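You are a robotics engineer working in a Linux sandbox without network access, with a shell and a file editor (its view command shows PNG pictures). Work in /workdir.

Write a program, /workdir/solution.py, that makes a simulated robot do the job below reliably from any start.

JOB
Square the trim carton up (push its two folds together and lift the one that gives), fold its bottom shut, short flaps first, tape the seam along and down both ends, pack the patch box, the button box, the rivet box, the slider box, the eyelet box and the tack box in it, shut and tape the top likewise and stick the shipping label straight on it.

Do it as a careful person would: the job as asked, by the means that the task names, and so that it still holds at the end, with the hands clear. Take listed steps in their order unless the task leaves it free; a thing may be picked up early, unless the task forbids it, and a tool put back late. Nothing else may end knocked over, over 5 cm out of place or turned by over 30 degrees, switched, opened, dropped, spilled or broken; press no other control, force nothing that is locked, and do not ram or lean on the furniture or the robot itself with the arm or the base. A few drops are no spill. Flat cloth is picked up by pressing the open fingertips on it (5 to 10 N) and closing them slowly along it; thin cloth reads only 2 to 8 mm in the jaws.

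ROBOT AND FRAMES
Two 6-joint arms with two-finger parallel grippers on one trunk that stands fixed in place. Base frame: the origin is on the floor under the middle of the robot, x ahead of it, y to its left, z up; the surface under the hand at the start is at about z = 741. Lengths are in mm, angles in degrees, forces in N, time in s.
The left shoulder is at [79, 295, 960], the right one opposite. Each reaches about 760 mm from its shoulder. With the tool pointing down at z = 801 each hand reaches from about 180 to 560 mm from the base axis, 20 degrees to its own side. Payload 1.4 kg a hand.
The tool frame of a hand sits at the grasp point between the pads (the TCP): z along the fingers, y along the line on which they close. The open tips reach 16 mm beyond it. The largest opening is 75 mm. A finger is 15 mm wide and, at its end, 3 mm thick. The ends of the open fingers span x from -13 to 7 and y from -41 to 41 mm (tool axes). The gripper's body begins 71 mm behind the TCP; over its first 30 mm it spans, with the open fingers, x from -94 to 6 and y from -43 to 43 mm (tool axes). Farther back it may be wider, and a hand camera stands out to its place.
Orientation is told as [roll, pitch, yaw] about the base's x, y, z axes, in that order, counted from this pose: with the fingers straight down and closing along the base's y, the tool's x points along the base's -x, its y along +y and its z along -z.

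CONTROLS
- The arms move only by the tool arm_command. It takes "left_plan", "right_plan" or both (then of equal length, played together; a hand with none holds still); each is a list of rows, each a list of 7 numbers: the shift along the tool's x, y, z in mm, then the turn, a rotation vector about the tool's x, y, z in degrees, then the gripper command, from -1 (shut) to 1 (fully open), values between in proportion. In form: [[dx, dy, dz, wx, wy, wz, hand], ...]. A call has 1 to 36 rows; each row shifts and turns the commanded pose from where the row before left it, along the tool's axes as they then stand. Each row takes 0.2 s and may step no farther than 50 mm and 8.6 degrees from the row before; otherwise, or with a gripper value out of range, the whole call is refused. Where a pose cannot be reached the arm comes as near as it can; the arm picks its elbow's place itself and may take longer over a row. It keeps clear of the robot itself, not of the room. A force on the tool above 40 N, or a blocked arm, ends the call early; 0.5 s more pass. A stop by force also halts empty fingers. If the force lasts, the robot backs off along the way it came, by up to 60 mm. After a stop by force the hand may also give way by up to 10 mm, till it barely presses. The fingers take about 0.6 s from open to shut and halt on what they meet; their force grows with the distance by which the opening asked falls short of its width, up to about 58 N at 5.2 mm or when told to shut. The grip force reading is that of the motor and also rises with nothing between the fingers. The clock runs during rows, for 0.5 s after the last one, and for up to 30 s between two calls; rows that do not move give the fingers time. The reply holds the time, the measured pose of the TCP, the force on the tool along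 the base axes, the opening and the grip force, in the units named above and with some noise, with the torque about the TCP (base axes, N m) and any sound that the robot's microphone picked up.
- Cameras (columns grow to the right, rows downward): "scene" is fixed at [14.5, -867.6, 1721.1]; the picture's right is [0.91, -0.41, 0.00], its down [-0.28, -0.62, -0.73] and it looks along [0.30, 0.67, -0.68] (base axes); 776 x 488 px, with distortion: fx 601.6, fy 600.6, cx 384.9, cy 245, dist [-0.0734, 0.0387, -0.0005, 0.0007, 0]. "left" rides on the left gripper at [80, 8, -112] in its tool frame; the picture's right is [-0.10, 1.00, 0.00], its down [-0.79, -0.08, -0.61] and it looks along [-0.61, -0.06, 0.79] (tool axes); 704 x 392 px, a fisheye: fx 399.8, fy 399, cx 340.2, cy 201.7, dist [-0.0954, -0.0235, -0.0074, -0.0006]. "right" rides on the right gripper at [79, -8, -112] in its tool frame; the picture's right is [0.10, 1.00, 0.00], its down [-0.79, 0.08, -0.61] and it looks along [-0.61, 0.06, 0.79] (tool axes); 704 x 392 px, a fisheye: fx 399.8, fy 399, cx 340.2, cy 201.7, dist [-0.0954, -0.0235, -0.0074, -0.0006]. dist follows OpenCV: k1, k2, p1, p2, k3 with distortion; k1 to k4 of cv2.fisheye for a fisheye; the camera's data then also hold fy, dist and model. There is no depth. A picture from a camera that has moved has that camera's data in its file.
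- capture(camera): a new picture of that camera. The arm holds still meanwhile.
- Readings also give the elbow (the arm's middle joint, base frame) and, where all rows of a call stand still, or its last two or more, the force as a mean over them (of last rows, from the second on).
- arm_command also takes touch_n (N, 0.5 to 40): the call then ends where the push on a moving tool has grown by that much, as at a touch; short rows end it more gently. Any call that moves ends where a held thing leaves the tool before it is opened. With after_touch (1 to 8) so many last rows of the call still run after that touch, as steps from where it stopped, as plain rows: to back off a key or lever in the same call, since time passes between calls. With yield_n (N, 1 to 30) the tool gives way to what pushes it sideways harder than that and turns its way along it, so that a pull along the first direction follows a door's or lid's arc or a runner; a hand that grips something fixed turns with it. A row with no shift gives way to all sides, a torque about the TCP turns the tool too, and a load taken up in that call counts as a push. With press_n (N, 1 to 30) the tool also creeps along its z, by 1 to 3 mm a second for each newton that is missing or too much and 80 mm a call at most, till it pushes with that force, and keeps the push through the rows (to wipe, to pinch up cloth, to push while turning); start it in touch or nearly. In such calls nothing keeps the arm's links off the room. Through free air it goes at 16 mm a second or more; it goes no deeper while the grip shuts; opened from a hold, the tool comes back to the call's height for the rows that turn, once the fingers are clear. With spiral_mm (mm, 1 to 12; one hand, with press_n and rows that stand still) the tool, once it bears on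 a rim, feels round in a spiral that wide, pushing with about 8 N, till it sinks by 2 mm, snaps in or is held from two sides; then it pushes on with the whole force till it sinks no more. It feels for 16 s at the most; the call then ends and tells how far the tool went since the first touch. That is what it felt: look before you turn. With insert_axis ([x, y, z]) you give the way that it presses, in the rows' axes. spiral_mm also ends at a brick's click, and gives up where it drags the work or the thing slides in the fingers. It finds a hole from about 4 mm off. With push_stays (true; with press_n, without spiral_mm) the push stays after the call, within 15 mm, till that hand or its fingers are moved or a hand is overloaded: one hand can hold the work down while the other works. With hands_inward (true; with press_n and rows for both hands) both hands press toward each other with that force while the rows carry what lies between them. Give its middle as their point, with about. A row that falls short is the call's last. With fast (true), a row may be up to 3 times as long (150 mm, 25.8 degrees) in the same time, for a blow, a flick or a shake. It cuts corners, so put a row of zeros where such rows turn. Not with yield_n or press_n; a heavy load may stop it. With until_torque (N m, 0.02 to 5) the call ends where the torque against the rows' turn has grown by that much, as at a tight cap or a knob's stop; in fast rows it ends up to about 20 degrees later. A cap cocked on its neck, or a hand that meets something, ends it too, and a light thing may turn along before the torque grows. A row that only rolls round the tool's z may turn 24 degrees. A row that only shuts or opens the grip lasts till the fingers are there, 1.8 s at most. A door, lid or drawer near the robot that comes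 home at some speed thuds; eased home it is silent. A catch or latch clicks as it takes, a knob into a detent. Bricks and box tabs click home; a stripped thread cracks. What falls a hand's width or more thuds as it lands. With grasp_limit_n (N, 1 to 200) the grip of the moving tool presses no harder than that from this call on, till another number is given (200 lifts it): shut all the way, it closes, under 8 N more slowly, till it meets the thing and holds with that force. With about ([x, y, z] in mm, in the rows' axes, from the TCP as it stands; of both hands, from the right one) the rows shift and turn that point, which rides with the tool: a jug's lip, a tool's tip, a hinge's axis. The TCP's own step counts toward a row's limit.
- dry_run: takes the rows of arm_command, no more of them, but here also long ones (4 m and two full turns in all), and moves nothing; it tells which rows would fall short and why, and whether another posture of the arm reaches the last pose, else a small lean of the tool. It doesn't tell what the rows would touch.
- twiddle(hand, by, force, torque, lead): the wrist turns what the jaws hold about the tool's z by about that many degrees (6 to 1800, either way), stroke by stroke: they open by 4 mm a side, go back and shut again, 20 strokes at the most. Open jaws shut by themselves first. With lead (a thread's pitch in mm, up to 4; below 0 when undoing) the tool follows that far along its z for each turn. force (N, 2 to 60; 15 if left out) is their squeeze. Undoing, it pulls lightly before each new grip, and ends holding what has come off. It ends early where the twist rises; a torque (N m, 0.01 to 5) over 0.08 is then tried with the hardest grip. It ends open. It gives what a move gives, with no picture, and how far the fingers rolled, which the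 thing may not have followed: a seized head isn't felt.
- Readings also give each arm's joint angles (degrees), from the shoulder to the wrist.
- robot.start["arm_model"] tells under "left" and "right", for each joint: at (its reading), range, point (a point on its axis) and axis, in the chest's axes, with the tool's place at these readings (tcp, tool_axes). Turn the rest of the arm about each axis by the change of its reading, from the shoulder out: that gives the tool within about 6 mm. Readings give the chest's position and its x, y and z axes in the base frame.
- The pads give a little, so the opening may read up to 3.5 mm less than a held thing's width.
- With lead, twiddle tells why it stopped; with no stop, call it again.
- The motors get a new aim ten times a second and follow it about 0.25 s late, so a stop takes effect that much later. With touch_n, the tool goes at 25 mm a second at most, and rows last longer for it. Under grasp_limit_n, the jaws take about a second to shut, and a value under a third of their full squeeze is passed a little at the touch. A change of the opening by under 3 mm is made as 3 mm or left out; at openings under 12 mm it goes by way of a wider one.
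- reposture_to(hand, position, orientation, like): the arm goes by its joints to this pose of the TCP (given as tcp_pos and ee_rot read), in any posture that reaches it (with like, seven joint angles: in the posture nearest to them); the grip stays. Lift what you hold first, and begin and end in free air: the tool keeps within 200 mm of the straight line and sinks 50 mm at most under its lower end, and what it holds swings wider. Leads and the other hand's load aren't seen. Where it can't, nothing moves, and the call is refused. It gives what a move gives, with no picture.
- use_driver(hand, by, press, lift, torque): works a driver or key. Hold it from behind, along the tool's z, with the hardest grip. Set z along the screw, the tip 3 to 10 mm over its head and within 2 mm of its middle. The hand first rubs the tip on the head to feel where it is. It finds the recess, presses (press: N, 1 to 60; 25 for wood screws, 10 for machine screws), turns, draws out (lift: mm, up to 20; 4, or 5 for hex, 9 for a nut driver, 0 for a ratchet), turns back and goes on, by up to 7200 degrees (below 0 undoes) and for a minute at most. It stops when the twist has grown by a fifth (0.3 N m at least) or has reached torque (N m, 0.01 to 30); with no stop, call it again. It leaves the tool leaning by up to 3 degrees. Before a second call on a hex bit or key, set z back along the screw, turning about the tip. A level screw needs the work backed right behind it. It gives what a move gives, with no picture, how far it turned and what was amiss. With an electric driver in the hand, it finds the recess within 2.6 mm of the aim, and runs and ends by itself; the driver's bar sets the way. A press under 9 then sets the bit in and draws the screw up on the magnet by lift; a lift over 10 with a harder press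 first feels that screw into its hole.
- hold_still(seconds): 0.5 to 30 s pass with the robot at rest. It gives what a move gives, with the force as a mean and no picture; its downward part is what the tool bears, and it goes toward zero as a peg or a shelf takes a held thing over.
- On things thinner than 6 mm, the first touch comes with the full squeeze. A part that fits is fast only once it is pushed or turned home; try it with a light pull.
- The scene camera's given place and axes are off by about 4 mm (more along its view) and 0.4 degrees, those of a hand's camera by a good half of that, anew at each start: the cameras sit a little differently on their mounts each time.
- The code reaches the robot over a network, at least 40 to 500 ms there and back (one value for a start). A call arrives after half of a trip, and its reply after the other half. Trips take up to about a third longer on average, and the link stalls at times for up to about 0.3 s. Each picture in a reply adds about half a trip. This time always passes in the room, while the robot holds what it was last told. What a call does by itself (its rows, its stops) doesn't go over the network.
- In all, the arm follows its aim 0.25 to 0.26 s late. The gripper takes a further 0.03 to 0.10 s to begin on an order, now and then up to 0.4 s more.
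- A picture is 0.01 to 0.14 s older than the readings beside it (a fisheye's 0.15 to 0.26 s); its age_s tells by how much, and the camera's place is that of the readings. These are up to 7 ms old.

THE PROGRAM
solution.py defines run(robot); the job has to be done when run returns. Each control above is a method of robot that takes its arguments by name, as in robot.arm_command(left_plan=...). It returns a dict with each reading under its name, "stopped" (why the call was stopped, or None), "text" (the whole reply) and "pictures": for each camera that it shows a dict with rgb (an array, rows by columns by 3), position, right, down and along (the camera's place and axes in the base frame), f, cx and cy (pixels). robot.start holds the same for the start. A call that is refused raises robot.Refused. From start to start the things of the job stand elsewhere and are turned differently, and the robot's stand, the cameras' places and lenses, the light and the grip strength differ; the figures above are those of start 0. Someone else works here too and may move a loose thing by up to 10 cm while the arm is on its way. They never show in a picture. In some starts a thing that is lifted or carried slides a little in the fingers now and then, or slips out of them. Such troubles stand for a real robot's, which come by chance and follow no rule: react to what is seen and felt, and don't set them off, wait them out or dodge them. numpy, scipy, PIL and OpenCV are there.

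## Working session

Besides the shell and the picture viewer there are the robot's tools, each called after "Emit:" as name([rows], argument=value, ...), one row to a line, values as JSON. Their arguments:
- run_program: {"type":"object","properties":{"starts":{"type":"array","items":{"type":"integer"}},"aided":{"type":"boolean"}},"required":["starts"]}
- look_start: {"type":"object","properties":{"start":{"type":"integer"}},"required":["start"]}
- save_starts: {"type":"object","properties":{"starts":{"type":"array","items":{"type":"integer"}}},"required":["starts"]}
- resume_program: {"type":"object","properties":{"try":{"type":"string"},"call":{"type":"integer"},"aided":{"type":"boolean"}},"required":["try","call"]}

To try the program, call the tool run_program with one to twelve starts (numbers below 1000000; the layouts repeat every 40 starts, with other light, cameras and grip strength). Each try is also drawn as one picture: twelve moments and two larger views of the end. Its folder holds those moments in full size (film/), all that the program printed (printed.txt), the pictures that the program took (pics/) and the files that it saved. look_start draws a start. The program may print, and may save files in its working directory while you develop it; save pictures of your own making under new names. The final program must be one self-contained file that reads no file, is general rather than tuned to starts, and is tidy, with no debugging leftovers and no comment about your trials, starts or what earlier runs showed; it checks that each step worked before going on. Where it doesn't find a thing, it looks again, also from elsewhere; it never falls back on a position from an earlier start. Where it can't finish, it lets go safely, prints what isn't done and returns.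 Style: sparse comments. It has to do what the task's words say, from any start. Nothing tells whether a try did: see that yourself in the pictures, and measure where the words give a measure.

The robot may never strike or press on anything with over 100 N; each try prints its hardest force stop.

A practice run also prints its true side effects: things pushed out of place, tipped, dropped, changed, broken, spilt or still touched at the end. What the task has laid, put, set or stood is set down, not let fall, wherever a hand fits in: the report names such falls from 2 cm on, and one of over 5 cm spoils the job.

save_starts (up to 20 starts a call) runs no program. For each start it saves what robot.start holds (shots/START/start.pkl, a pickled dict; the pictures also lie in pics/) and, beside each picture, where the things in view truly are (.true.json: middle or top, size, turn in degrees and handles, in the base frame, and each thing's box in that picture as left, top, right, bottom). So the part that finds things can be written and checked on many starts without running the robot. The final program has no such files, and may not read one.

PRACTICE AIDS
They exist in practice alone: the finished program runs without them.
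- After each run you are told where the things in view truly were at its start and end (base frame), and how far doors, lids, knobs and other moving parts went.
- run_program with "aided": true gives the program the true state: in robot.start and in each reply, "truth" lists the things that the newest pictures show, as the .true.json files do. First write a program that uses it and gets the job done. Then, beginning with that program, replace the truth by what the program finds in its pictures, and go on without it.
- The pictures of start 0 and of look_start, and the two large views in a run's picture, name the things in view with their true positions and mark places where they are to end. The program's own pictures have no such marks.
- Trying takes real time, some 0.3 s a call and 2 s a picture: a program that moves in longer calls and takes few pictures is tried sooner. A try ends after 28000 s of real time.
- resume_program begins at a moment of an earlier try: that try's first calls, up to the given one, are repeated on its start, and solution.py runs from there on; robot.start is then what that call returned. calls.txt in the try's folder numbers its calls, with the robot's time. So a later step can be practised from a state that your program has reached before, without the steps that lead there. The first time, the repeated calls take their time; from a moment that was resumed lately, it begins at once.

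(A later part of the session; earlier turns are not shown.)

```bash
cd /workdir/tmp && cp -r ../src ../old/src_096 && python3 - <<'E'
from ed import *
sub('src/d_see.py','0.08 if half[2] > half.min() else 0.2','0.08 if is_tipped((centre, R, half)) else 0.2')
between('src/e_grips.py','''    side = np.cross(R[:, 2], turn(R[:, 2], twist)''','def box_roll','''    along = np.cross(R[:, 2], R[:, axis] * flip)
    side = turn(R[:, 2], twist) @ along
    H = axes(-R[:, 2] * cos(lean) - side * sin(lean), side)
    return centre + R[:, 2] * (half[2] - 9) + along * off - H @ PAD, H


''')
between('src/e_grips.py','def box_nudge','def approach','''def slanted(lean, spin):
    return rz(spin) @ turn(EX, lean) @ R_DOWN


def depth_behind(way, R):
    """How far below a box's top the shut fingertips get behind it, before the tapering fingers meet its edge."""
    edges = np.array([(x, y, -1) for x in (0, -0.93) for y in (0.31, -0.31)]) @ R.T
    return 9 / max((edges @ way / edges[:, 2]).max(), 0.55)


def box_nudge(box, way, R, far=0):
    """The pose with the shut fingertips behind a box, or far on from there; then the way off it."""
    corner = max((R @ V(x, y, 16) for x in (7, -13) for y in (3, -3)), key=way.__matmul__)
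    tip = box[0] + way * (far - np.abs(way @ box[1]) @ box[2] - 9 - (corner - R @ TIP) @ way) + EZ * (box[2][2] - depth_behind(way, R))
    pose = tip - R @ TIP, R
    return [pose, raised(pose, 35), back(raised(pose, 35), 60)]


''')
between('src/h_boxes.py','        grips = [(axis, flip, lean, twist) for','    def has_room','''        grips = [(axis, flip, lean, twist, end * np.sign(lean) * (box[2][1 - axis] - 12)) for end in (0, 1) for twist in (0, 15, -15, 30, -30)
                 for lean in (0, 15, 25, 35, 42, 50, -15, -28)[end:] for axis in (1, 0) for flip in (1, -1) if axis or not twist or box[2][0] < 30]
        grips.sort(key=lambda how: 2 * (how[0] == 0 and box[2][0] > 30) + (not 0 <= how[2] < 45))
        return ((s, how) for s in SIDES for how in grips if self.arms.ease(s, approach(box_grip(box, *how)), 5) > 6)

''')
between('src/h_boxes.py','    def plan_nudge','    def intrusion','''    def plan_nudge(self, box):
        """The hand, way, slant and length of a push that brings a box toward where it can be gripped; or None."""
        arms, pushes = self.arms, []
        for way in (rz(angle) @ box[1][:, 0] for angle in range(0, 360, 90)):
            clear = itertools.takewhile(lambda far, way=way: self.has_room(shifted(box, way * far)), range(30, 211, 20))
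            with arms.supposing(OPEN):
                pushes += itertools.islice(((far, way) for far in clear if any(self.free_grips(shifted(box, way * (far - 10))))), 1)
        slants = [slanted(lean, spin) for lean in (0, 20, -20, 35, -35, 48, -48, 60, -60) for spin in range(0, 360, 15)]
        for depth, (far, way), s in itertools.product((14, 6, 0), sorted(pushes, key=lambda push: push[0]), SIDES):
            far = min(far, 60 if depth else 30)
            options = ((R, box_nudge(box, way, R) + box_nudge(box, way, R, far + 9)) for R in slants if depth_behind(way, R) > depth)
            with arms.supposing(SHUT):
                room, R = arms.easiest(s, options, 12)
            if room > 6:
                note("nudge %s %s depth %.0f from %s by %s room %.0f" % (s, I(R[:, 2] * 100), depth_behind(way, R), box[0][:2], I(way * far), room))
                return s, way, R, far
        return None

    def nudge(self, name):
        """Pushes a box that no hand can grip; tells whether there is room for that."""
        arms, guess = self.arms, self.boxes[name]
        self.mind_boxes(name)
        plan = self.plan_nudge(guess)
        if not plan:
            return False
        (s, way, R, far), self.handled = plan, name
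        self.mind_boxes()
        self.park(OTHER[s])
        arms.travel(grip=OPEN, still=2, **{s: box_nudge(guess, way, R, 30)[2]})
        box = self.see_box(s, name, guess)
        if norm((box[0] - guess[0])[:2]) < 15 and (box[2] == guess[2]).all():
            start, end = box_nudge(box, way, R), box_nudge(box, way, R, far + 9)
            arms.jaws(s, SHUT)
            arms.reach(s, start[1], 2)
            arms.reach(s, start[0], 2, step=8)
            if depth_behind(way, R) > 6:
                for part in np.linspace(0, far + 9, 4)[1:]:
                    arms.reach(s, box_nudge(box, way, R, part)[0], step=8)
            else:
                arms.go(step=6, **{s: [arms.bend(s, pose, way * pull - EZ * 3, TIP) for pose, pull in ((start[0], 0), (end[0], 1))]})
            arms.go(step=12, **{s: end[1:] + [(*end[2], OPEN)] * 4})
            self.see_box(s, name, shifted(box, way * far))
        self.mind_boxes()
        self.handled = None
        return True

''')
sub('src/b_arms.py','''def raised(pose, by):
    return (pose[0] + EZ * by, *pose[1:])
''','''def shifted(pose, by):
    return (pose[0] + by, *pose[1:])


def raised(pose, by):
    return shifted(pose, EZ * by)
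''')
E
cat > n3.py <<'E'
from st import *
import time, lib
lib.note=lambda t,*a,**k: print('     ',t)
def case(run,n,name,pos,yaws):
    job=jobat(run,n); a=job.arms
    for yaw in yaws:
        box=box_at(job.boxes[name],pos,yaw); job.mind_boxes(name); t=time.time()
        with a.supposing(OPEN): g=next(job.free_grips(box),None)
        print(run,name,pos,yaw,'grip',g and (g[0],I(g[1])))
        if not g: p=job.plan_nudge(box); print('      ->',bool(p),'%.1fs'%(time.time()-t))
case('096_start21',88,'eyelet box',(695,-37),(0,30,60,90,135))
case('096_start21',88,'patch box',(735,342),(0,30,60,90,135))
case('096_start21',88,'tack box',(750,420),(0,45,90))
case('096_start22',408,'button box',(219,426),(79,0,45,135))
case('096_start22',408,'button box',(210,300),(79,0,45,135))
E
python3 n3.py
```

```text
096_start21 eyelet box (695, -37) 0 grip None
      nudge left 61,-61,-50 depth 16 from [695. -37.] by 0,-60,0 room 14
      -> True 0.6s
096_start21 eyelet box (695, -37) 30 grip None
      nudge right 72,19,-67 depth 16 from [695. -37.] by -30,52,0 room 16
      -> True 0.3s
096_start21 eyelet box (695, -37) 60 grip None
      nudge left 72,-19,-67 depth 16 from [695. -37.] by -25,-43,0 room 16
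      -> True 0.3s
096_start21 eyelet box (695, -37) 90 grip None
      nudge left 72,-19,-67 depth 16 from [695. -37.] by 0,-60,0 room 12
      -> True 0.8s
096_start21 eyelet box (695, -37) 135 grip None
      nudge right 72,19,-67 depth 8 from [695. -37.] by -35,35,0 room 18
      -> True 0.4s
096_start21 patch box (735, 342) 0 grip ('left', '1,1,42,0,22')
096_start21 patch box (735, 342) 30 grip ('left', '1,1,42,-15,22')
096_start21 patch box (735, 342) 60 grip ('left', '1,1,50,-30,0')
096_start21 patch box (735, 342) 90 grip ('left', '0,1,42,0,13')
096_start21 patch box (735, 342) 135 grip ('left', '1,-1,42,30,22')
096_start21 tack box (750, 420) 0 grip None
      nudge left 87,0,-50 depth 2 from [750. 420.] by -30,0,0 room 14
      -> True 1.3s
096_start21 tack box (750, 420) 45 grip None
      nudge left 72,19,-67 depth 3 from [750. 420.] by -21,21,0 room 18
      -> True 0.9s
096_start21 tack box (750, 420) 90 grip None
      -> False 0.9s
096_start22 button box (219, 426) 79 grip ('left', '1,1,-28,0,0')
096_start22 button box (219, 426) 0 grip ('left', '1,1,0,-30,0')
096_start22 button box (219, 426) 45 grip ('left', '1,1,-15,0,0')
096_start22 button box (219, 426) 135 grip ('left', '1,-1,0,15,0')
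096_start22 button box (210, 300) 79 grip ('left', '1,1,-15,-30,-20')
096_start22 button box (210, 300) 0 grip ('left', '1,1,-15,0,0')
096_start22 button box (210, 300) 45 grip ('left', '1,1,-15,-15,0')
096_start22 button box (210, 300) 135 grip ('left', '1,-1,-15,15,0')
```

```bash
cd /workdir/tmp && python3 - <<'E'
from ed import *
sub('src/h_boxes.py','arms.travel(grip=OPEN, still=2, **{s: box_nudge(guess, way, R, 30)[2]})','arms.travel(grip=SHUT, still=4, **{s: box_nudge(guess, way, R)[2]})')
sub('src/h_boxes.py','''            arms.jaws(s, SHUT)
            arms.reach(s, start[1], 2)''','''            arms.reach(s, start[1], 2)''')
sub('src/h_boxes.py','end[1:] + [(*end[2], OPEN)] * 4','end[1:] + end[2:] * 2')
sub('src/h_boxes.py','key=lambda push: push[0])','key=lambda push: push[0] - 15 * push[1][1])')
E
cd ..; NOMOCK=1 python3 mk.py t3.py 096_start21 88
```

```text
resume 096_start21 88
```

Emit:
resume_program(try="096_start21", call=88, aided=true)

```text
start 21: the program ran to its end; ended at 260 s after 51 calls; force stops 0; side effects: none; picture: runs/100_start21/film.png
truly, at the start (base frame, mm): trim carton middle [407.0, -54.0, 743.0], turned -78.0 degrees; patch box middle [707.0, 342.0, 758.0], turned 56.0 degrees; trim carton inside top [363.0, -63.0, 829.0], turned -78.0 degrees; button box middle [399.0, 181.0, 757.0], turned -58.0 degrees; rivet box middle [512.0, 215.0, 755.0], turned -110.0 degrees; slider box middle [602.0, 207.0, 755.0], turned -64.0 degrees; eyelet box middle [695.0, -37.0, 754.0], turned 0.0 degrees; tack box middle [362.0, 320.0, 754.0], turned 60.0 degrees; shipping label middle [588.0, -416.0, 815.0], turned -83.0 degrees; trim carton back bottom flap middle [350.0, -239.0, 753.0], turned to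 0.0 degrees (shut 90.0, open 0.0); trim carton back wall middle [442.0, -220.0, 753.0], turned to 178.0 degrees (shut 90.0, open 0.0); red tape gun middle [579.0, -584.0, 769.0], turned -6.0 degrees; trim carton back top flap middle [534.0, -201.0, 753.0], turned to 0.0 degrees (shut 90.0, open 0.0); label feeder middle [649.0, -409.0, 777.0], turned -83.0 degrees
truly, at the end (base frame, mm): patch box middle [707.0, 342.0, 758.0], turned 56.0 degrees; trim carton inside top [356.0, -32.0, 829.0], turned -88.0 degrees; button box middle [414.0, 419.0, 757.0], turned 105.0 degrees; rivet box middle [473.0, 341.0, 755.0], turned 105.0 degrees; slider box middle [333.0, 479.0, 755.0], turned -15.0 degrees; eyelet box middle [510.0, 444.0, 754.0], turned 107.0 degrees; tack box middle [362.0, 320.0, 754.0], turned 60.0 degrees; shipping label middle [588.0, -416.0, 815.0], turned -83.0 degrees; trim carton left top flap middle [489.0, 8.0, 750.0], turned to 0.0 degrees (shut 90.0, open 0.0); trim carton left wall middle [399.0, 5.0, 750.0], turned to 2.0 degrees (shut 90.0, open 0.0); trim carton front top flap middle [494.0, -27.0, 743.0], turned to 0.0 degrees (shut 90.0, open 0.0); trim carton left bottom flap middle [310.0, 2.0, 750.0], turned to 0.0 degrees (shut 90.0, open 0.0); red tape gun middle [579.0, -584.0, 769.0], turned -6.0 degrees
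truly, parts that move: trim carton back bottom flap turns from 90 (shut) to 0 (open) degrees: 0 at the start, 0 to 0 on the way, 0 at the end; trim carton back wall turns from 90 (shut) to 0 (open) degrees: 178 at the start, 178 to 178 on the way, 178 at the end; trim carton back top flap turns from 90 (shut) to 0 (open) degrees: 0 at the start, 0 to 0 on the way, 0 at the end; trim carton front bottom flap turns from 90 (shut) to 0 (open) degrees: 0 at the start, 0 to 0 on the way, 0 at the end; trim carton left bottom flap turns from 90 (shut) to 0 (open) degrees: 0 at the start, 0 to 0 on the way, 0 at the end; trim carton left wall turns from 90 (shut) to 0 (open) degrees: 2 at the start, 2 to 2 on the way, 2 at the end; trim carton left top flap turns from 90 (shut) to 0 (open) degrees: 0 at the start, 0 to 0 on the way, 0 at the end; trim carton front top flap turns from 90 (shut) to 0 (open) degrees: 0 at the start, 0 to 0 on the way, 0 at the end
```

```bash
cd /workdir && cat runs/100_start21/log.txt | cut -c1-150 | head -40
```

```text
#88 flat carton from 400,-110,747 0 room 22,0 to 400,-110,747 0 room 22,0
#88 nudge left 64,-37,-67 depth 16 from [688.3 -36.2] by -5,-50,0 room 15
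#91 eyelet box 694,-33,749 0 h28 e -1,4,-5 0.4 tilt 0 sup 24,61,57
#100 eyelet box 702,-76,747 16 h28 e 2,3,-7 0.8 tilt 0 sup 24,65,67
#100 nudge right 72,19,-67 depth 16 from [702.  -76.2] by -16,58,0 room 19
#103 eyelet box 704,-80,745 17 h28 e 3,-1,-9 1.6 tilt 0 sup 28,77,35
#112 eyelet box 686,-25,749 13 h28 e 1,1,-5 0.0 tilt 0 sup 21,78,56
#112 nudge right 72,19,-67 depth 16 from [685.6 -25.1] by -11,49,0 room 16
#114 eyelet box 686,-26,749 14 h28 e 1,0,-5 0.8 tilt 0 sup 29,83,39
#123 eyelet box 678,19,749 12 h28 e 2,0,-5 0.0 tilt 0 sup 21,88,51
#123 shift eyelet box left (1, 1, 42, -30, np.float64(15.5)) from [677.5  19.2] to [510. 440.]
#124 WARN drift right [-0.4 -0.9  1.8 -0.7 -0.1 -0.2]
#126 eyelet box 677,20,749 11 h28 e 1,1,-5 -0.8 tilt 0 sup 24,71,67
#130 eyelet box 680,20,748 11 h28 e 4,0,-6 -0.8 tilt 0 sup 25,64,62
#133 grasped eyelet box (1, 1, 42, -30, np.float64(15.5)) w 43.4
#139 eyelet box 506,449,753 109 h28 e 6,2,-1 1.6 tilt 0 sup 32,39,65
== 1 make room for the carton: call 139, t=260 (real 93)
```

```bash
cd /workdir && cat src/g_tape.py; grep -a "TROUBLE\| end" runs/096_start20/log.txt | cut -c1-140; ls runs/096_start20/*end.pkl; cat tmp/v9.py
```

```text
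    # ------------------------------------------------------------ the tape gun

    def look_for_gun(self, views=()):
        self.gun = self.look_for(GUN, partial(find_gun, table=self.table), "right", views)
        self.arms.room["gun"] = gun_blocks(*self.gun)

    def see_gun(self, guess):
        view = self.arms.picture("right")
        gun = fit_gun(view, guess)
        note("gun", keep=("gun", [view], guess), found=gun)
        if gun is None:
            raise Failed("the tape gun is not where it was")
        self.gun, self.arms.room["gun"] = gun, gun_blocks(*gun)

    def gun_room(self, flip, *guns):
        with self.arms.supposing(opening(60), "gun", "table"):
            return min(self.arms.ease("right", approach(gun_grip(gun, flip), 90, 40)) for gun in guns)

    def take_gun(self, flip, height=40):
        arms, self.handled = self.arms, GUN
        note("gun room %.0f" % self.gun_room(flip, self.gun))
        if self.gun_room(flip, self.gun) < -8:
            raise Failed("the hand does not get at the tape gun")
        arms.travel(right=back(gun_grip(self.gun, flip), 90), grip=opening(60), still=2)
        self.see_gun(self.gun)
        gun, pose = self.gun, gun_grip(self.gun, flip)
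        arms.reach("right", back(pose, 35), 2, 20)
        self.see_gun(gun)
        if abs((self.gun[0] - gun[0]) @ gun[1][:, 1]) > 8 or norm(self.gun[0] - gun[0]) > 20:
            raise Failed("the tape gun has been moved")
        arms.room["gun"] = []
        arms.reach("right", pose, 2)
        if not 18 < arms.jaws("right", SHUT, grasp_limit_n=200) < 25:
            raise Failed("the tape gun is not in the fingers")
        self.gun, self.gun_home, self.gun_held, self.taken_at["right"] = gun, self.gun_home or gun, in_hand(pose, *gun), pose
        arms.holds["right"], arms.load["right"] = arms.width("right"), gun_spheres(self.gun_held)
        arms.weight["right"] = 4.4, self.gun_held[0] + self.gun_held[1] @ V(45, 15, 0)
        arms.go(right=[raised(pose, 12), raised(pose, 25), self.above(pose, height)], step=25)

    def above(self, pose, height):
        return self.arms.first_in_reach("right", *(raised(pose, by) for by in range(height, 39, -20)))

    def put_gun(self, gun, height=40):
        arms = self.arms
        pose = holding(self.gun_held, *gun)
        arms.travel(right=self.above(pose, height), speed=0.7)
        arms.go(right=[raised(pose, by) for by in (40, 25, 12, 3)], step=25)
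        arms.release("right")
        arms.go(right=pose, rows=4)
        arms.jaws("right", opening(60))
        arms.go(right=[back(pose, 90)] * 3)
        self.see_gun(gun)
        self.handled = None

    def regrip_spot(self):
        feeder, aside = self.arms.room["feeder"], self.taping_place()[0][1]
        spots = itertools.product(range(270, 411, 20), range(-680, -419, 20), range(15, 76, 10))
        for x, y, yaw in sorted(spots, key=lambda spot: abs(spot[0] - 330) + abs(spot[1] + 470 - aside) / 2 + abs(spot[2] - 45)):
            gun = V(x, y, GUN_HEIGHT) + rz(yaw) @ EX * 35, rz(yaw)
            blocks = gun_blocks(*gun)
            if (self.table.holds(footprint(blocks[1:]), -8) and footprint(blocks)[:, 1].max() < aside - 225
                    and apart(blocks, feeder) > 22 and min(self.gun_room(flip, gun) for flip in (1, -1)) > 8):
                return gun
        raise Failed("there is no room to regrip the tape gun")

    def move_gun(self, goal, within):
        for _ in range(3):
            if self.gun_home and norm(self.gun[0] - goal[0]) < within and self.gun[1][:, 0] @ goal[1][:, 0] > cos(10):
                return
            self.take_gun(max((1, -1), key=lambda flip: min(self.gun_room(flip, self.gun, goal), 8)))
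            self.put_gun(goal)
        raise Failed("the tape gun does not stay where it is put")

    def ready_gun(self):
        """Lays the gun down turned, so that it can be taken in the grip for taping."""
        self.move_gun(self.regrip_spot(), 20)

    def return_gun(self):
        self.move_gun(self.gun_home, 24)

    def hold_flaps(self, plan):
        arms = self.arms
        arms.travel(left=plan.astride(50, 72, 85), grip=opening(72))
        self.carton.flaps[[0, 2]] = 90
        arms.room["carton"] = []
        arms.go(left=[plan.astride(50, gap, up, 0, force) for up, gap, force in ((50, 72, 2), (35, 62, 12), (18, 52, 15), (0, 48, 17))], step=10)
        self.expect(self.carton)

    def run_tape(self, plan):
        """Up the far end, along the seam and down the near end, where tilting the gun back cuts the tape; tells whether it ran in one piece."""
        arms = self.arms
        arms.travel(right=plan.gun(-140, 35, -3), speed=0.7, still=2)
        note("over the seam", self, roller=plan.roller, cams=SIDES)
        arms.go(right=[plan.gun(-175, 25, -3), plan.gun(-175, -43, -3)], step=15)
        plan.roll((-155, -49, -3), (-138, -49, -3, 2), (-136, -49, -3, 5), (-136, -39, -3, 5, 1), level=True)
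        plan.cut = False
        plan.roll((-136, -28, -3, 5, 1), level=True)
        plan.roll((-136, -14, -2, 5, 1), (-136, -6, -1, 1.5, 1), (-135, 10, 1, 1, 0))
        for along, up in ((-122, 13), (-115, 17), (-108, 21), (-101, 25)):
            plan.roll((along, up, 3, 1, -2))
            if plan.place()[0] > 11 - LONG:
                break
        plan.roll((along + 12, 12, 4, 1, -7), (-80, 12, 6, 1, -8), (-48, 12, 7, 1, -10))
        arms.go(left=[plan.astride(60, 48, 12), plan.astride(50, 0, 20, 52), plan.beside(0, 12), plan.beside(16)], step=12)
        plan.roll((-10, 12, 9, 1, -8), (30, 12, 15, 1, -7), (65, 12, 24, 1, -7), (92, 12, 33, 1, -6))
        plan.top[2] += np.clip(plan.place()[2] - 8, 0, 12)
        plan.roll((108, 12, 40, 0, -5), (124, 10, 47, 0, -2))
        plan.roll((136, -4, 51), (136, -22, 52), (134, -22, 52, -2), (134, -24, 52, -5, -1), level=True)
        plan.roll((134, -35, 51, -6, -2))
        whole = not plan.cut
        plan.roll((134, -46, 47, -6, -2))
        plan.cut = False
        for lean in range(42, 17, -4):
            if plan.cut:
                break
            plan.roll((134, -46, lean, -4, -1))
        plan.roll((134, -46, lean), (155, -46, lean), (170, -36, lean))
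        arms.go(left=plan.beside(0, 60))
        arms.travel(left=ASIDE)
        arms.go(right=[plan.gun(*row) for row in ((170, 0, 25), (160, 70, 25), (160, 120, 15))], step=15)
        return whole

    def bare_share(self, s):
        """Looks how much tape is missing down the end wall on a hand's side."""
        arms, carton = self.arms, self.carton
        out = carton.seam * SIGN[s]
        at = carton.top() + out * LONG - EZ * 45
        for far, up, aside, spin in itertools.product((140, 100, 60), (115, 175), (0, 60, -60, 120), (0, 40, -40, 80, -80, 120, -120)):
            q = arms.gaze(s, at + out * far + EZ * up + carton.across * aside, at, spin)
            if q is not None and arms.kin[s].margin(q) > 5 and arms.clearance({OTHER[s]: arms.aim(OTHER[s]), s: q}, [s]) > 25:
                arms.travel(still=2, **{s: q})
                view = arms.picture(s)
                note("end", keep=("end", [view], carton, SIGN[s]))
                arms.travel(**{s: WATCH[0]})
                note("bare %s" % bare_end(view, carton, out))
                return bare_end(view, carton, out)
        return 0

    def tape(self):
        if not self.taped:
            if self.gun_room(-1, self.gun) < 4:
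                self.ready_gun()
            if self.carton.flaps[[0, 2]].min() < 40:
                self.fold_long_flaps()
            self.settle(*self.taping_place(), *((13, 2.5) if self.strips else (22, 4)))
            rest = self.gun
            self.take_gun(-1, 160)
            plan, self.strips = Taping(self.arms, self.carton, self.gun_held), self.strips + 1
            self.hold_flaps(plan)
            self.taped = self.run_tape(plan) or self.strips > 2
            self.put_gun(rest, 160)
        is_shut = self.watch().flaps[[0, 2]].min() >= 80
        self.taped = self.taped and is_shut and all(self.bare_share(s) <= (self.strips > 2) / 2 for s in SIDES)
        if not self.taped:
            raise Failed("the tape does not hold along the seam and down both ends")
        self.carton.flaps[[0, 2]], self.loose = 90, ()

#260 end
#263 end sup 39,39,38,38
#264 TROUBLE the tape does not hold along the seam and down both ends tape:1921 sup 6,29,29,29
#337 end
#668 end
#671 end
#672 TROUBLE the tape does not hold along the seam and down both ends tape:1921 sup 1,36,36,36
#735 end
#738 end sup 42,41,41,41
#739 TROUBLE the tape does not hold along the seam and down both ends tape:1921 sup 5,37,35,35
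#803 end
#806 end sup 42,41,41,41
runs/096_start20/see_260_end.pkl
runs/096_start20/see_263_end.pkl
runs/096_start20/see_337_end.pkl
runs/096_start20/see_668_end.pkl
runs/096_start20/see_671_end.pkl
runs/096_start20/see_735_end.pkl
runs/096_start20/see_738_end.pkl
runs/096_start20/see_803_end.pkl
runs/096_start20/see_806_end.pkl
from lib import *
ims=[]
for n in sys.argv[1:]:
    n,kind,*sel=n.split('/'); k,vs,a=load(path(n,kind)); ims+= [vs[int(i)].rgb for i in sel[0].split(',')] if sel else [v.rgb for v in vs[-2:]]
save('m.png',[i[:330,30:680] for i in ims],2,0.8)
```

```bash
cd /workdir/tmp && cat > ve.py <<'E'
from lib import *
ims=[]
for n in sys.argv[1:]:
    k,vs,(carton,sg)=load(path(n,'end')); v=vs[0]; out=carton.seam*sg
    points = np.array([[carton.top() + out * (LONG + BOARD) - EZ * down + carton.across * aside for aside in (-42, -12, -5, 5, 12, 42)] for down in (14, 24, 34, 44)])
    im=v.rgb.copy(); uv=v.project(points.reshape(-1,3))
    for u in uv: cv2.circle(im,u.astype(int).tolist(),2,(0,255,255),-1)
    c=uv.mean(0).astype(int); x0=np.clip(c[0]-200,0,304); y0=np.clip(c[1]-130,0,132)
    ims.append(im[y0:y0+260,x0:x0+400])
save('m.png',ims,3,0.8)
E
python3 ve.py 096:20:260 096:20:263 096:20:337 096:20:671 096:20:738 096:20:806; W=110 ../lg.sh 096 20 "== 6" "TROUBLE" | grep -a "roll\|watch\|KEY" | cut -c1-100
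```

```text
#216 roll (-155, -49, -3) at -156,4,-54 F 0,0,0 w 21.8 lean -4
#217 roll (-138, -49, -3, 2) at -134,2,-50 F 2,0,0 w 21.8 lean -5
#218 roll (-136, -49, -3, 5) at -136,3,-50 F 5,0,0 w 21.8 lean -5
#219 roll (-136, -39, -3, 5, 1) at -136,3,-40 F 5,-1,0 w 21.8 lean -5
#220 roll (-136, -28, -3, 5, 1) at -137,2,-24 F 5,-2,-1 w 21.8 lean -4
#221 roll (-136, -14, -2, 5, 1) at -137,-1,-15 F 5,-1,0 w 21.8 lean -4
#222 roll (-136, -6, -1, 1.5, 1) at -127,-7,-4 F 1,0,0 w 21.8 lean -3
#223 roll (-135, 10, 1, 1, 0) at -119,0,4 F 0,1,1 w 21.8 lean -3
#224 roll (-122, 13, 3, 1, -2) at -102,6,5 F 0,0,-1 w 21.8 lean -1
#225 roll (-110, 12, 4, 1, -7) at -93,5,5 F 1,0,-7 w 21.8 lean 0
#226 roll (-80, 12, 6, 1, -8) at -72,1,5 F 1,0,-8 w 21.8 lean 3
#227 roll (-48, 12, 7, 1, -10) at -46,0,5 F 1,0,-10 w 21.8 lean 5
#229 roll (-10, 12, 9, 1, -8) at -5,-1,6 F 1,0,-8 w 21.8 lean 7
#230 roll (30, 12, 15, 1, -7) at 36,-3,6 F 1,0,-6 w 21.8 lean 14
#231 roll (65, 12, 24, 1, -7) at 70,-1,6 F 0,0,-6 w 21.8 lean 22
#232 roll (92, 12, 33, 1, -6) at 100,-2,7 F 0,-1,-5 w 21.8 lean 31
#233 roll (108, 12, 40, 0, -5) at 108,0,7 F 0,0,-3 w 21.8 lean 39
#234 roll (124, 10, 47, 0, -2) at 129,-3,1 F 0,0,1 w 21.8 lean 45
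#235 roll (136, -4, 51) at 135,-6,2 F 0,1,0 w 21.8 lean 50
#236 roll (136, -22, 52) at 134,-3,-20 F 1,1,1 w 21.8 lean 51
#237 roll (134, -22, 52, -2) at 133,-2,-24 F 0,2,1 w 21.8 lean 51
#238 roll (134, -24, 52, -5, -1) at 128,8,-27 F -3,0,0 w 21.8 lean 53
#239 roll (134, -35, 51, -6, -2) at 130,9,-34 F -6,-2,-2 w 21.8 lean 52
#240 roll (134, -46, 47, -6, -2) at 130,2,-51 F -6,-1,-2 w 21.8 lean 49
#241 roll (134, -46, 42, -4, -1) at 128,-2,-50 F -3,1,0 w 21.8 lean 44
  KEY #242 heard snap
#242 roll (134, -46, 38, -4, -1) at 128,2,-54 F -3,1,0 w 21.8 lean 40
#243 roll (134, -46, 34) at 133,-6,-52 F 1,1,1 w 21.8 lean 34
#244 roll (155, -46, 34) at 153,-4,-46 F 0,1,1 w 21.8 lean 34
#245 roll (170, -36, 34) at 167,-3,-35 F 0,1,1 w 21.8 lean 34
#258 watch C 412,-59,878 yaw 56 up 0,0,100 sh 88 fl 89,100,90,99|0,0,0,0 e 0,-1,0 0.3 sh -0 fl -1,1,
```

View /workdir/tmp/m.png

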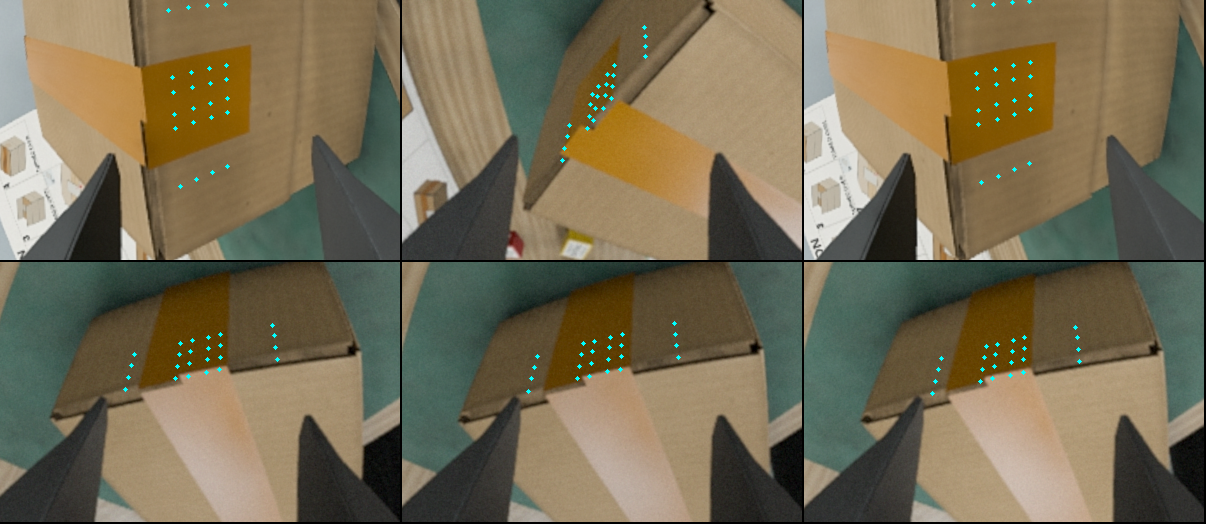

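```bash
cd /workdir && python3 - <<'E'
import sys; sys.path.insert(0,'tmp')
from ed import *
sub('src/d_see.py','for down in (14, 24, 34, 44)])','for down in (23, 30, 37, 44)])')
E
cat allmock.sh report.sh; export OMP_NUM_THREADS=1; timeout 575 ./allmock.sh "$(seq -s ' ' 0 29)" >/dev/null 2>&1
```

```text
#!/bin/bash
# allmock.sh "starts"
for s in $1; do echo $s; done | xargs -P 2 -I{} sh -c 'V=1 DRY=1 S={} OMP_NUM_THREADS=1 OPENBLAS_NUM_THREADS=1 python3 mk.py t1.py > tmp/mock_{}.txt 2>&1'
#!/bin/bash
for s in $1; do f=tmp/mock_$s.txt; echo "-- $s: $(grep -E 'mock ok|Failed|Error' $f | tail -1 | sed 's/, [0-9]* s.*//') $(grep -E ', in [a-z_]+$' $f | sed 's/.*in //' | tail -n +4 | tr '\n' '>') sh$(grep -c ' shift ' $f) $(grep 'flat carton' $f | tail -1 | sed 's/.*to //') $(grep '^!' $f | sed -E 's/[^ ]*(load-carton|arm-carton7|cam-carton5)[^ ]*//g' | grep -E "=(-[0-9]+|[0-${2:-3}])( |$)" | grep -v -E "${3:-zzz}" | head -3 | cut -c2-50 | tr '\n' ' ')"; done
```

```bash
cd /workdir && ./report.sh "$(seq -s ' ' 0 29)" 0 | cut -c1-130; NOMOCK=1 python3 mk.py t1.py
```

```text
-- 0: mock ok  sh5 400,-110,747 0 room 22,0 
-- 1: mock ok  sh5 370,-110,747 0 room 22,0 
-- 2: mock ok  sh3 385,-110,747 0 room 22,0 
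-- 3: mock ok  sh5 400,-110,747 0 room 22,0 
-- 4: mock ok  sh6 400,-110,747 0 room 22,0 
-- 5: mock ok  sh3 400,-95,747 0 room 22,0 
-- 6: mock ok  sh5 385,-110,747 0 room 22,0 
-- 7: mock ok  sh6 370,-110,747 0 room 22,0 
-- 8: mock ok  sh4 340,-110,747 0 room 22,-12 
-- 9: mock ok  sh5 385,-110,747 0 room 22,0 
-- 10: mock ok  sh4 385,-110,747 0 room 22,0 
-- 11: mock ok  sh3 340,-110,747 0 room 22,-12 
-- 12: mock ok  sh6 355,-110,747 0 room 22,0 
-- 13: mock ok  sh5 370,-110,747 0 room 22,0 
-- 14: mock ok  sh5 340,-110,747 0 room 22,-12 
-- 15: mock ok  sh6 400,-110,747 0 room 22,0 
-- 16: mock ok  sh5 340,-110,747 0 room 22,0 
-- 17: mock ok  sh5 400,-110,747 0 room 22,0 
-- 18: mock ok  sh3 355,-110,747 0 room 22,0 
-- 19: mock ok  sh5 400,-110,747 0 room 22,0 
-- 20: mock ok  sh4 400,-110,747 0 room 22,0 
-- 21: mock ok  sh6 400,-110,747 0 room 22,0  #90 l:finger-boxes1=-4  #91 l:finger-boxes1=-6  #92 l:finger-boxes1=-7 
-- 22: mock ok  sh3 370,-20,747 0 room 17,-36 
-- 23: mock ok  sh4 400,-110,747 0 room 22,0 
-- 24: mock ok  sh6 355,-110,747 0 room 22,0 
-- 25: mock ok  sh2 385,-95,747 0 room 22,0 
-- 26: mock ok  sh6 400,-110,747 0 room 22,0 
-- 27: mock ok  sh7 385,-110,747 0 room 22,0 
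-- 28: mock ok  sh4 355,-110,747 0 room 22,0 
-- 29: mock ok  sh5 400,-110,747 0 room 22,0  #654 finger/finger=0 guard:finger/finger=0 
```

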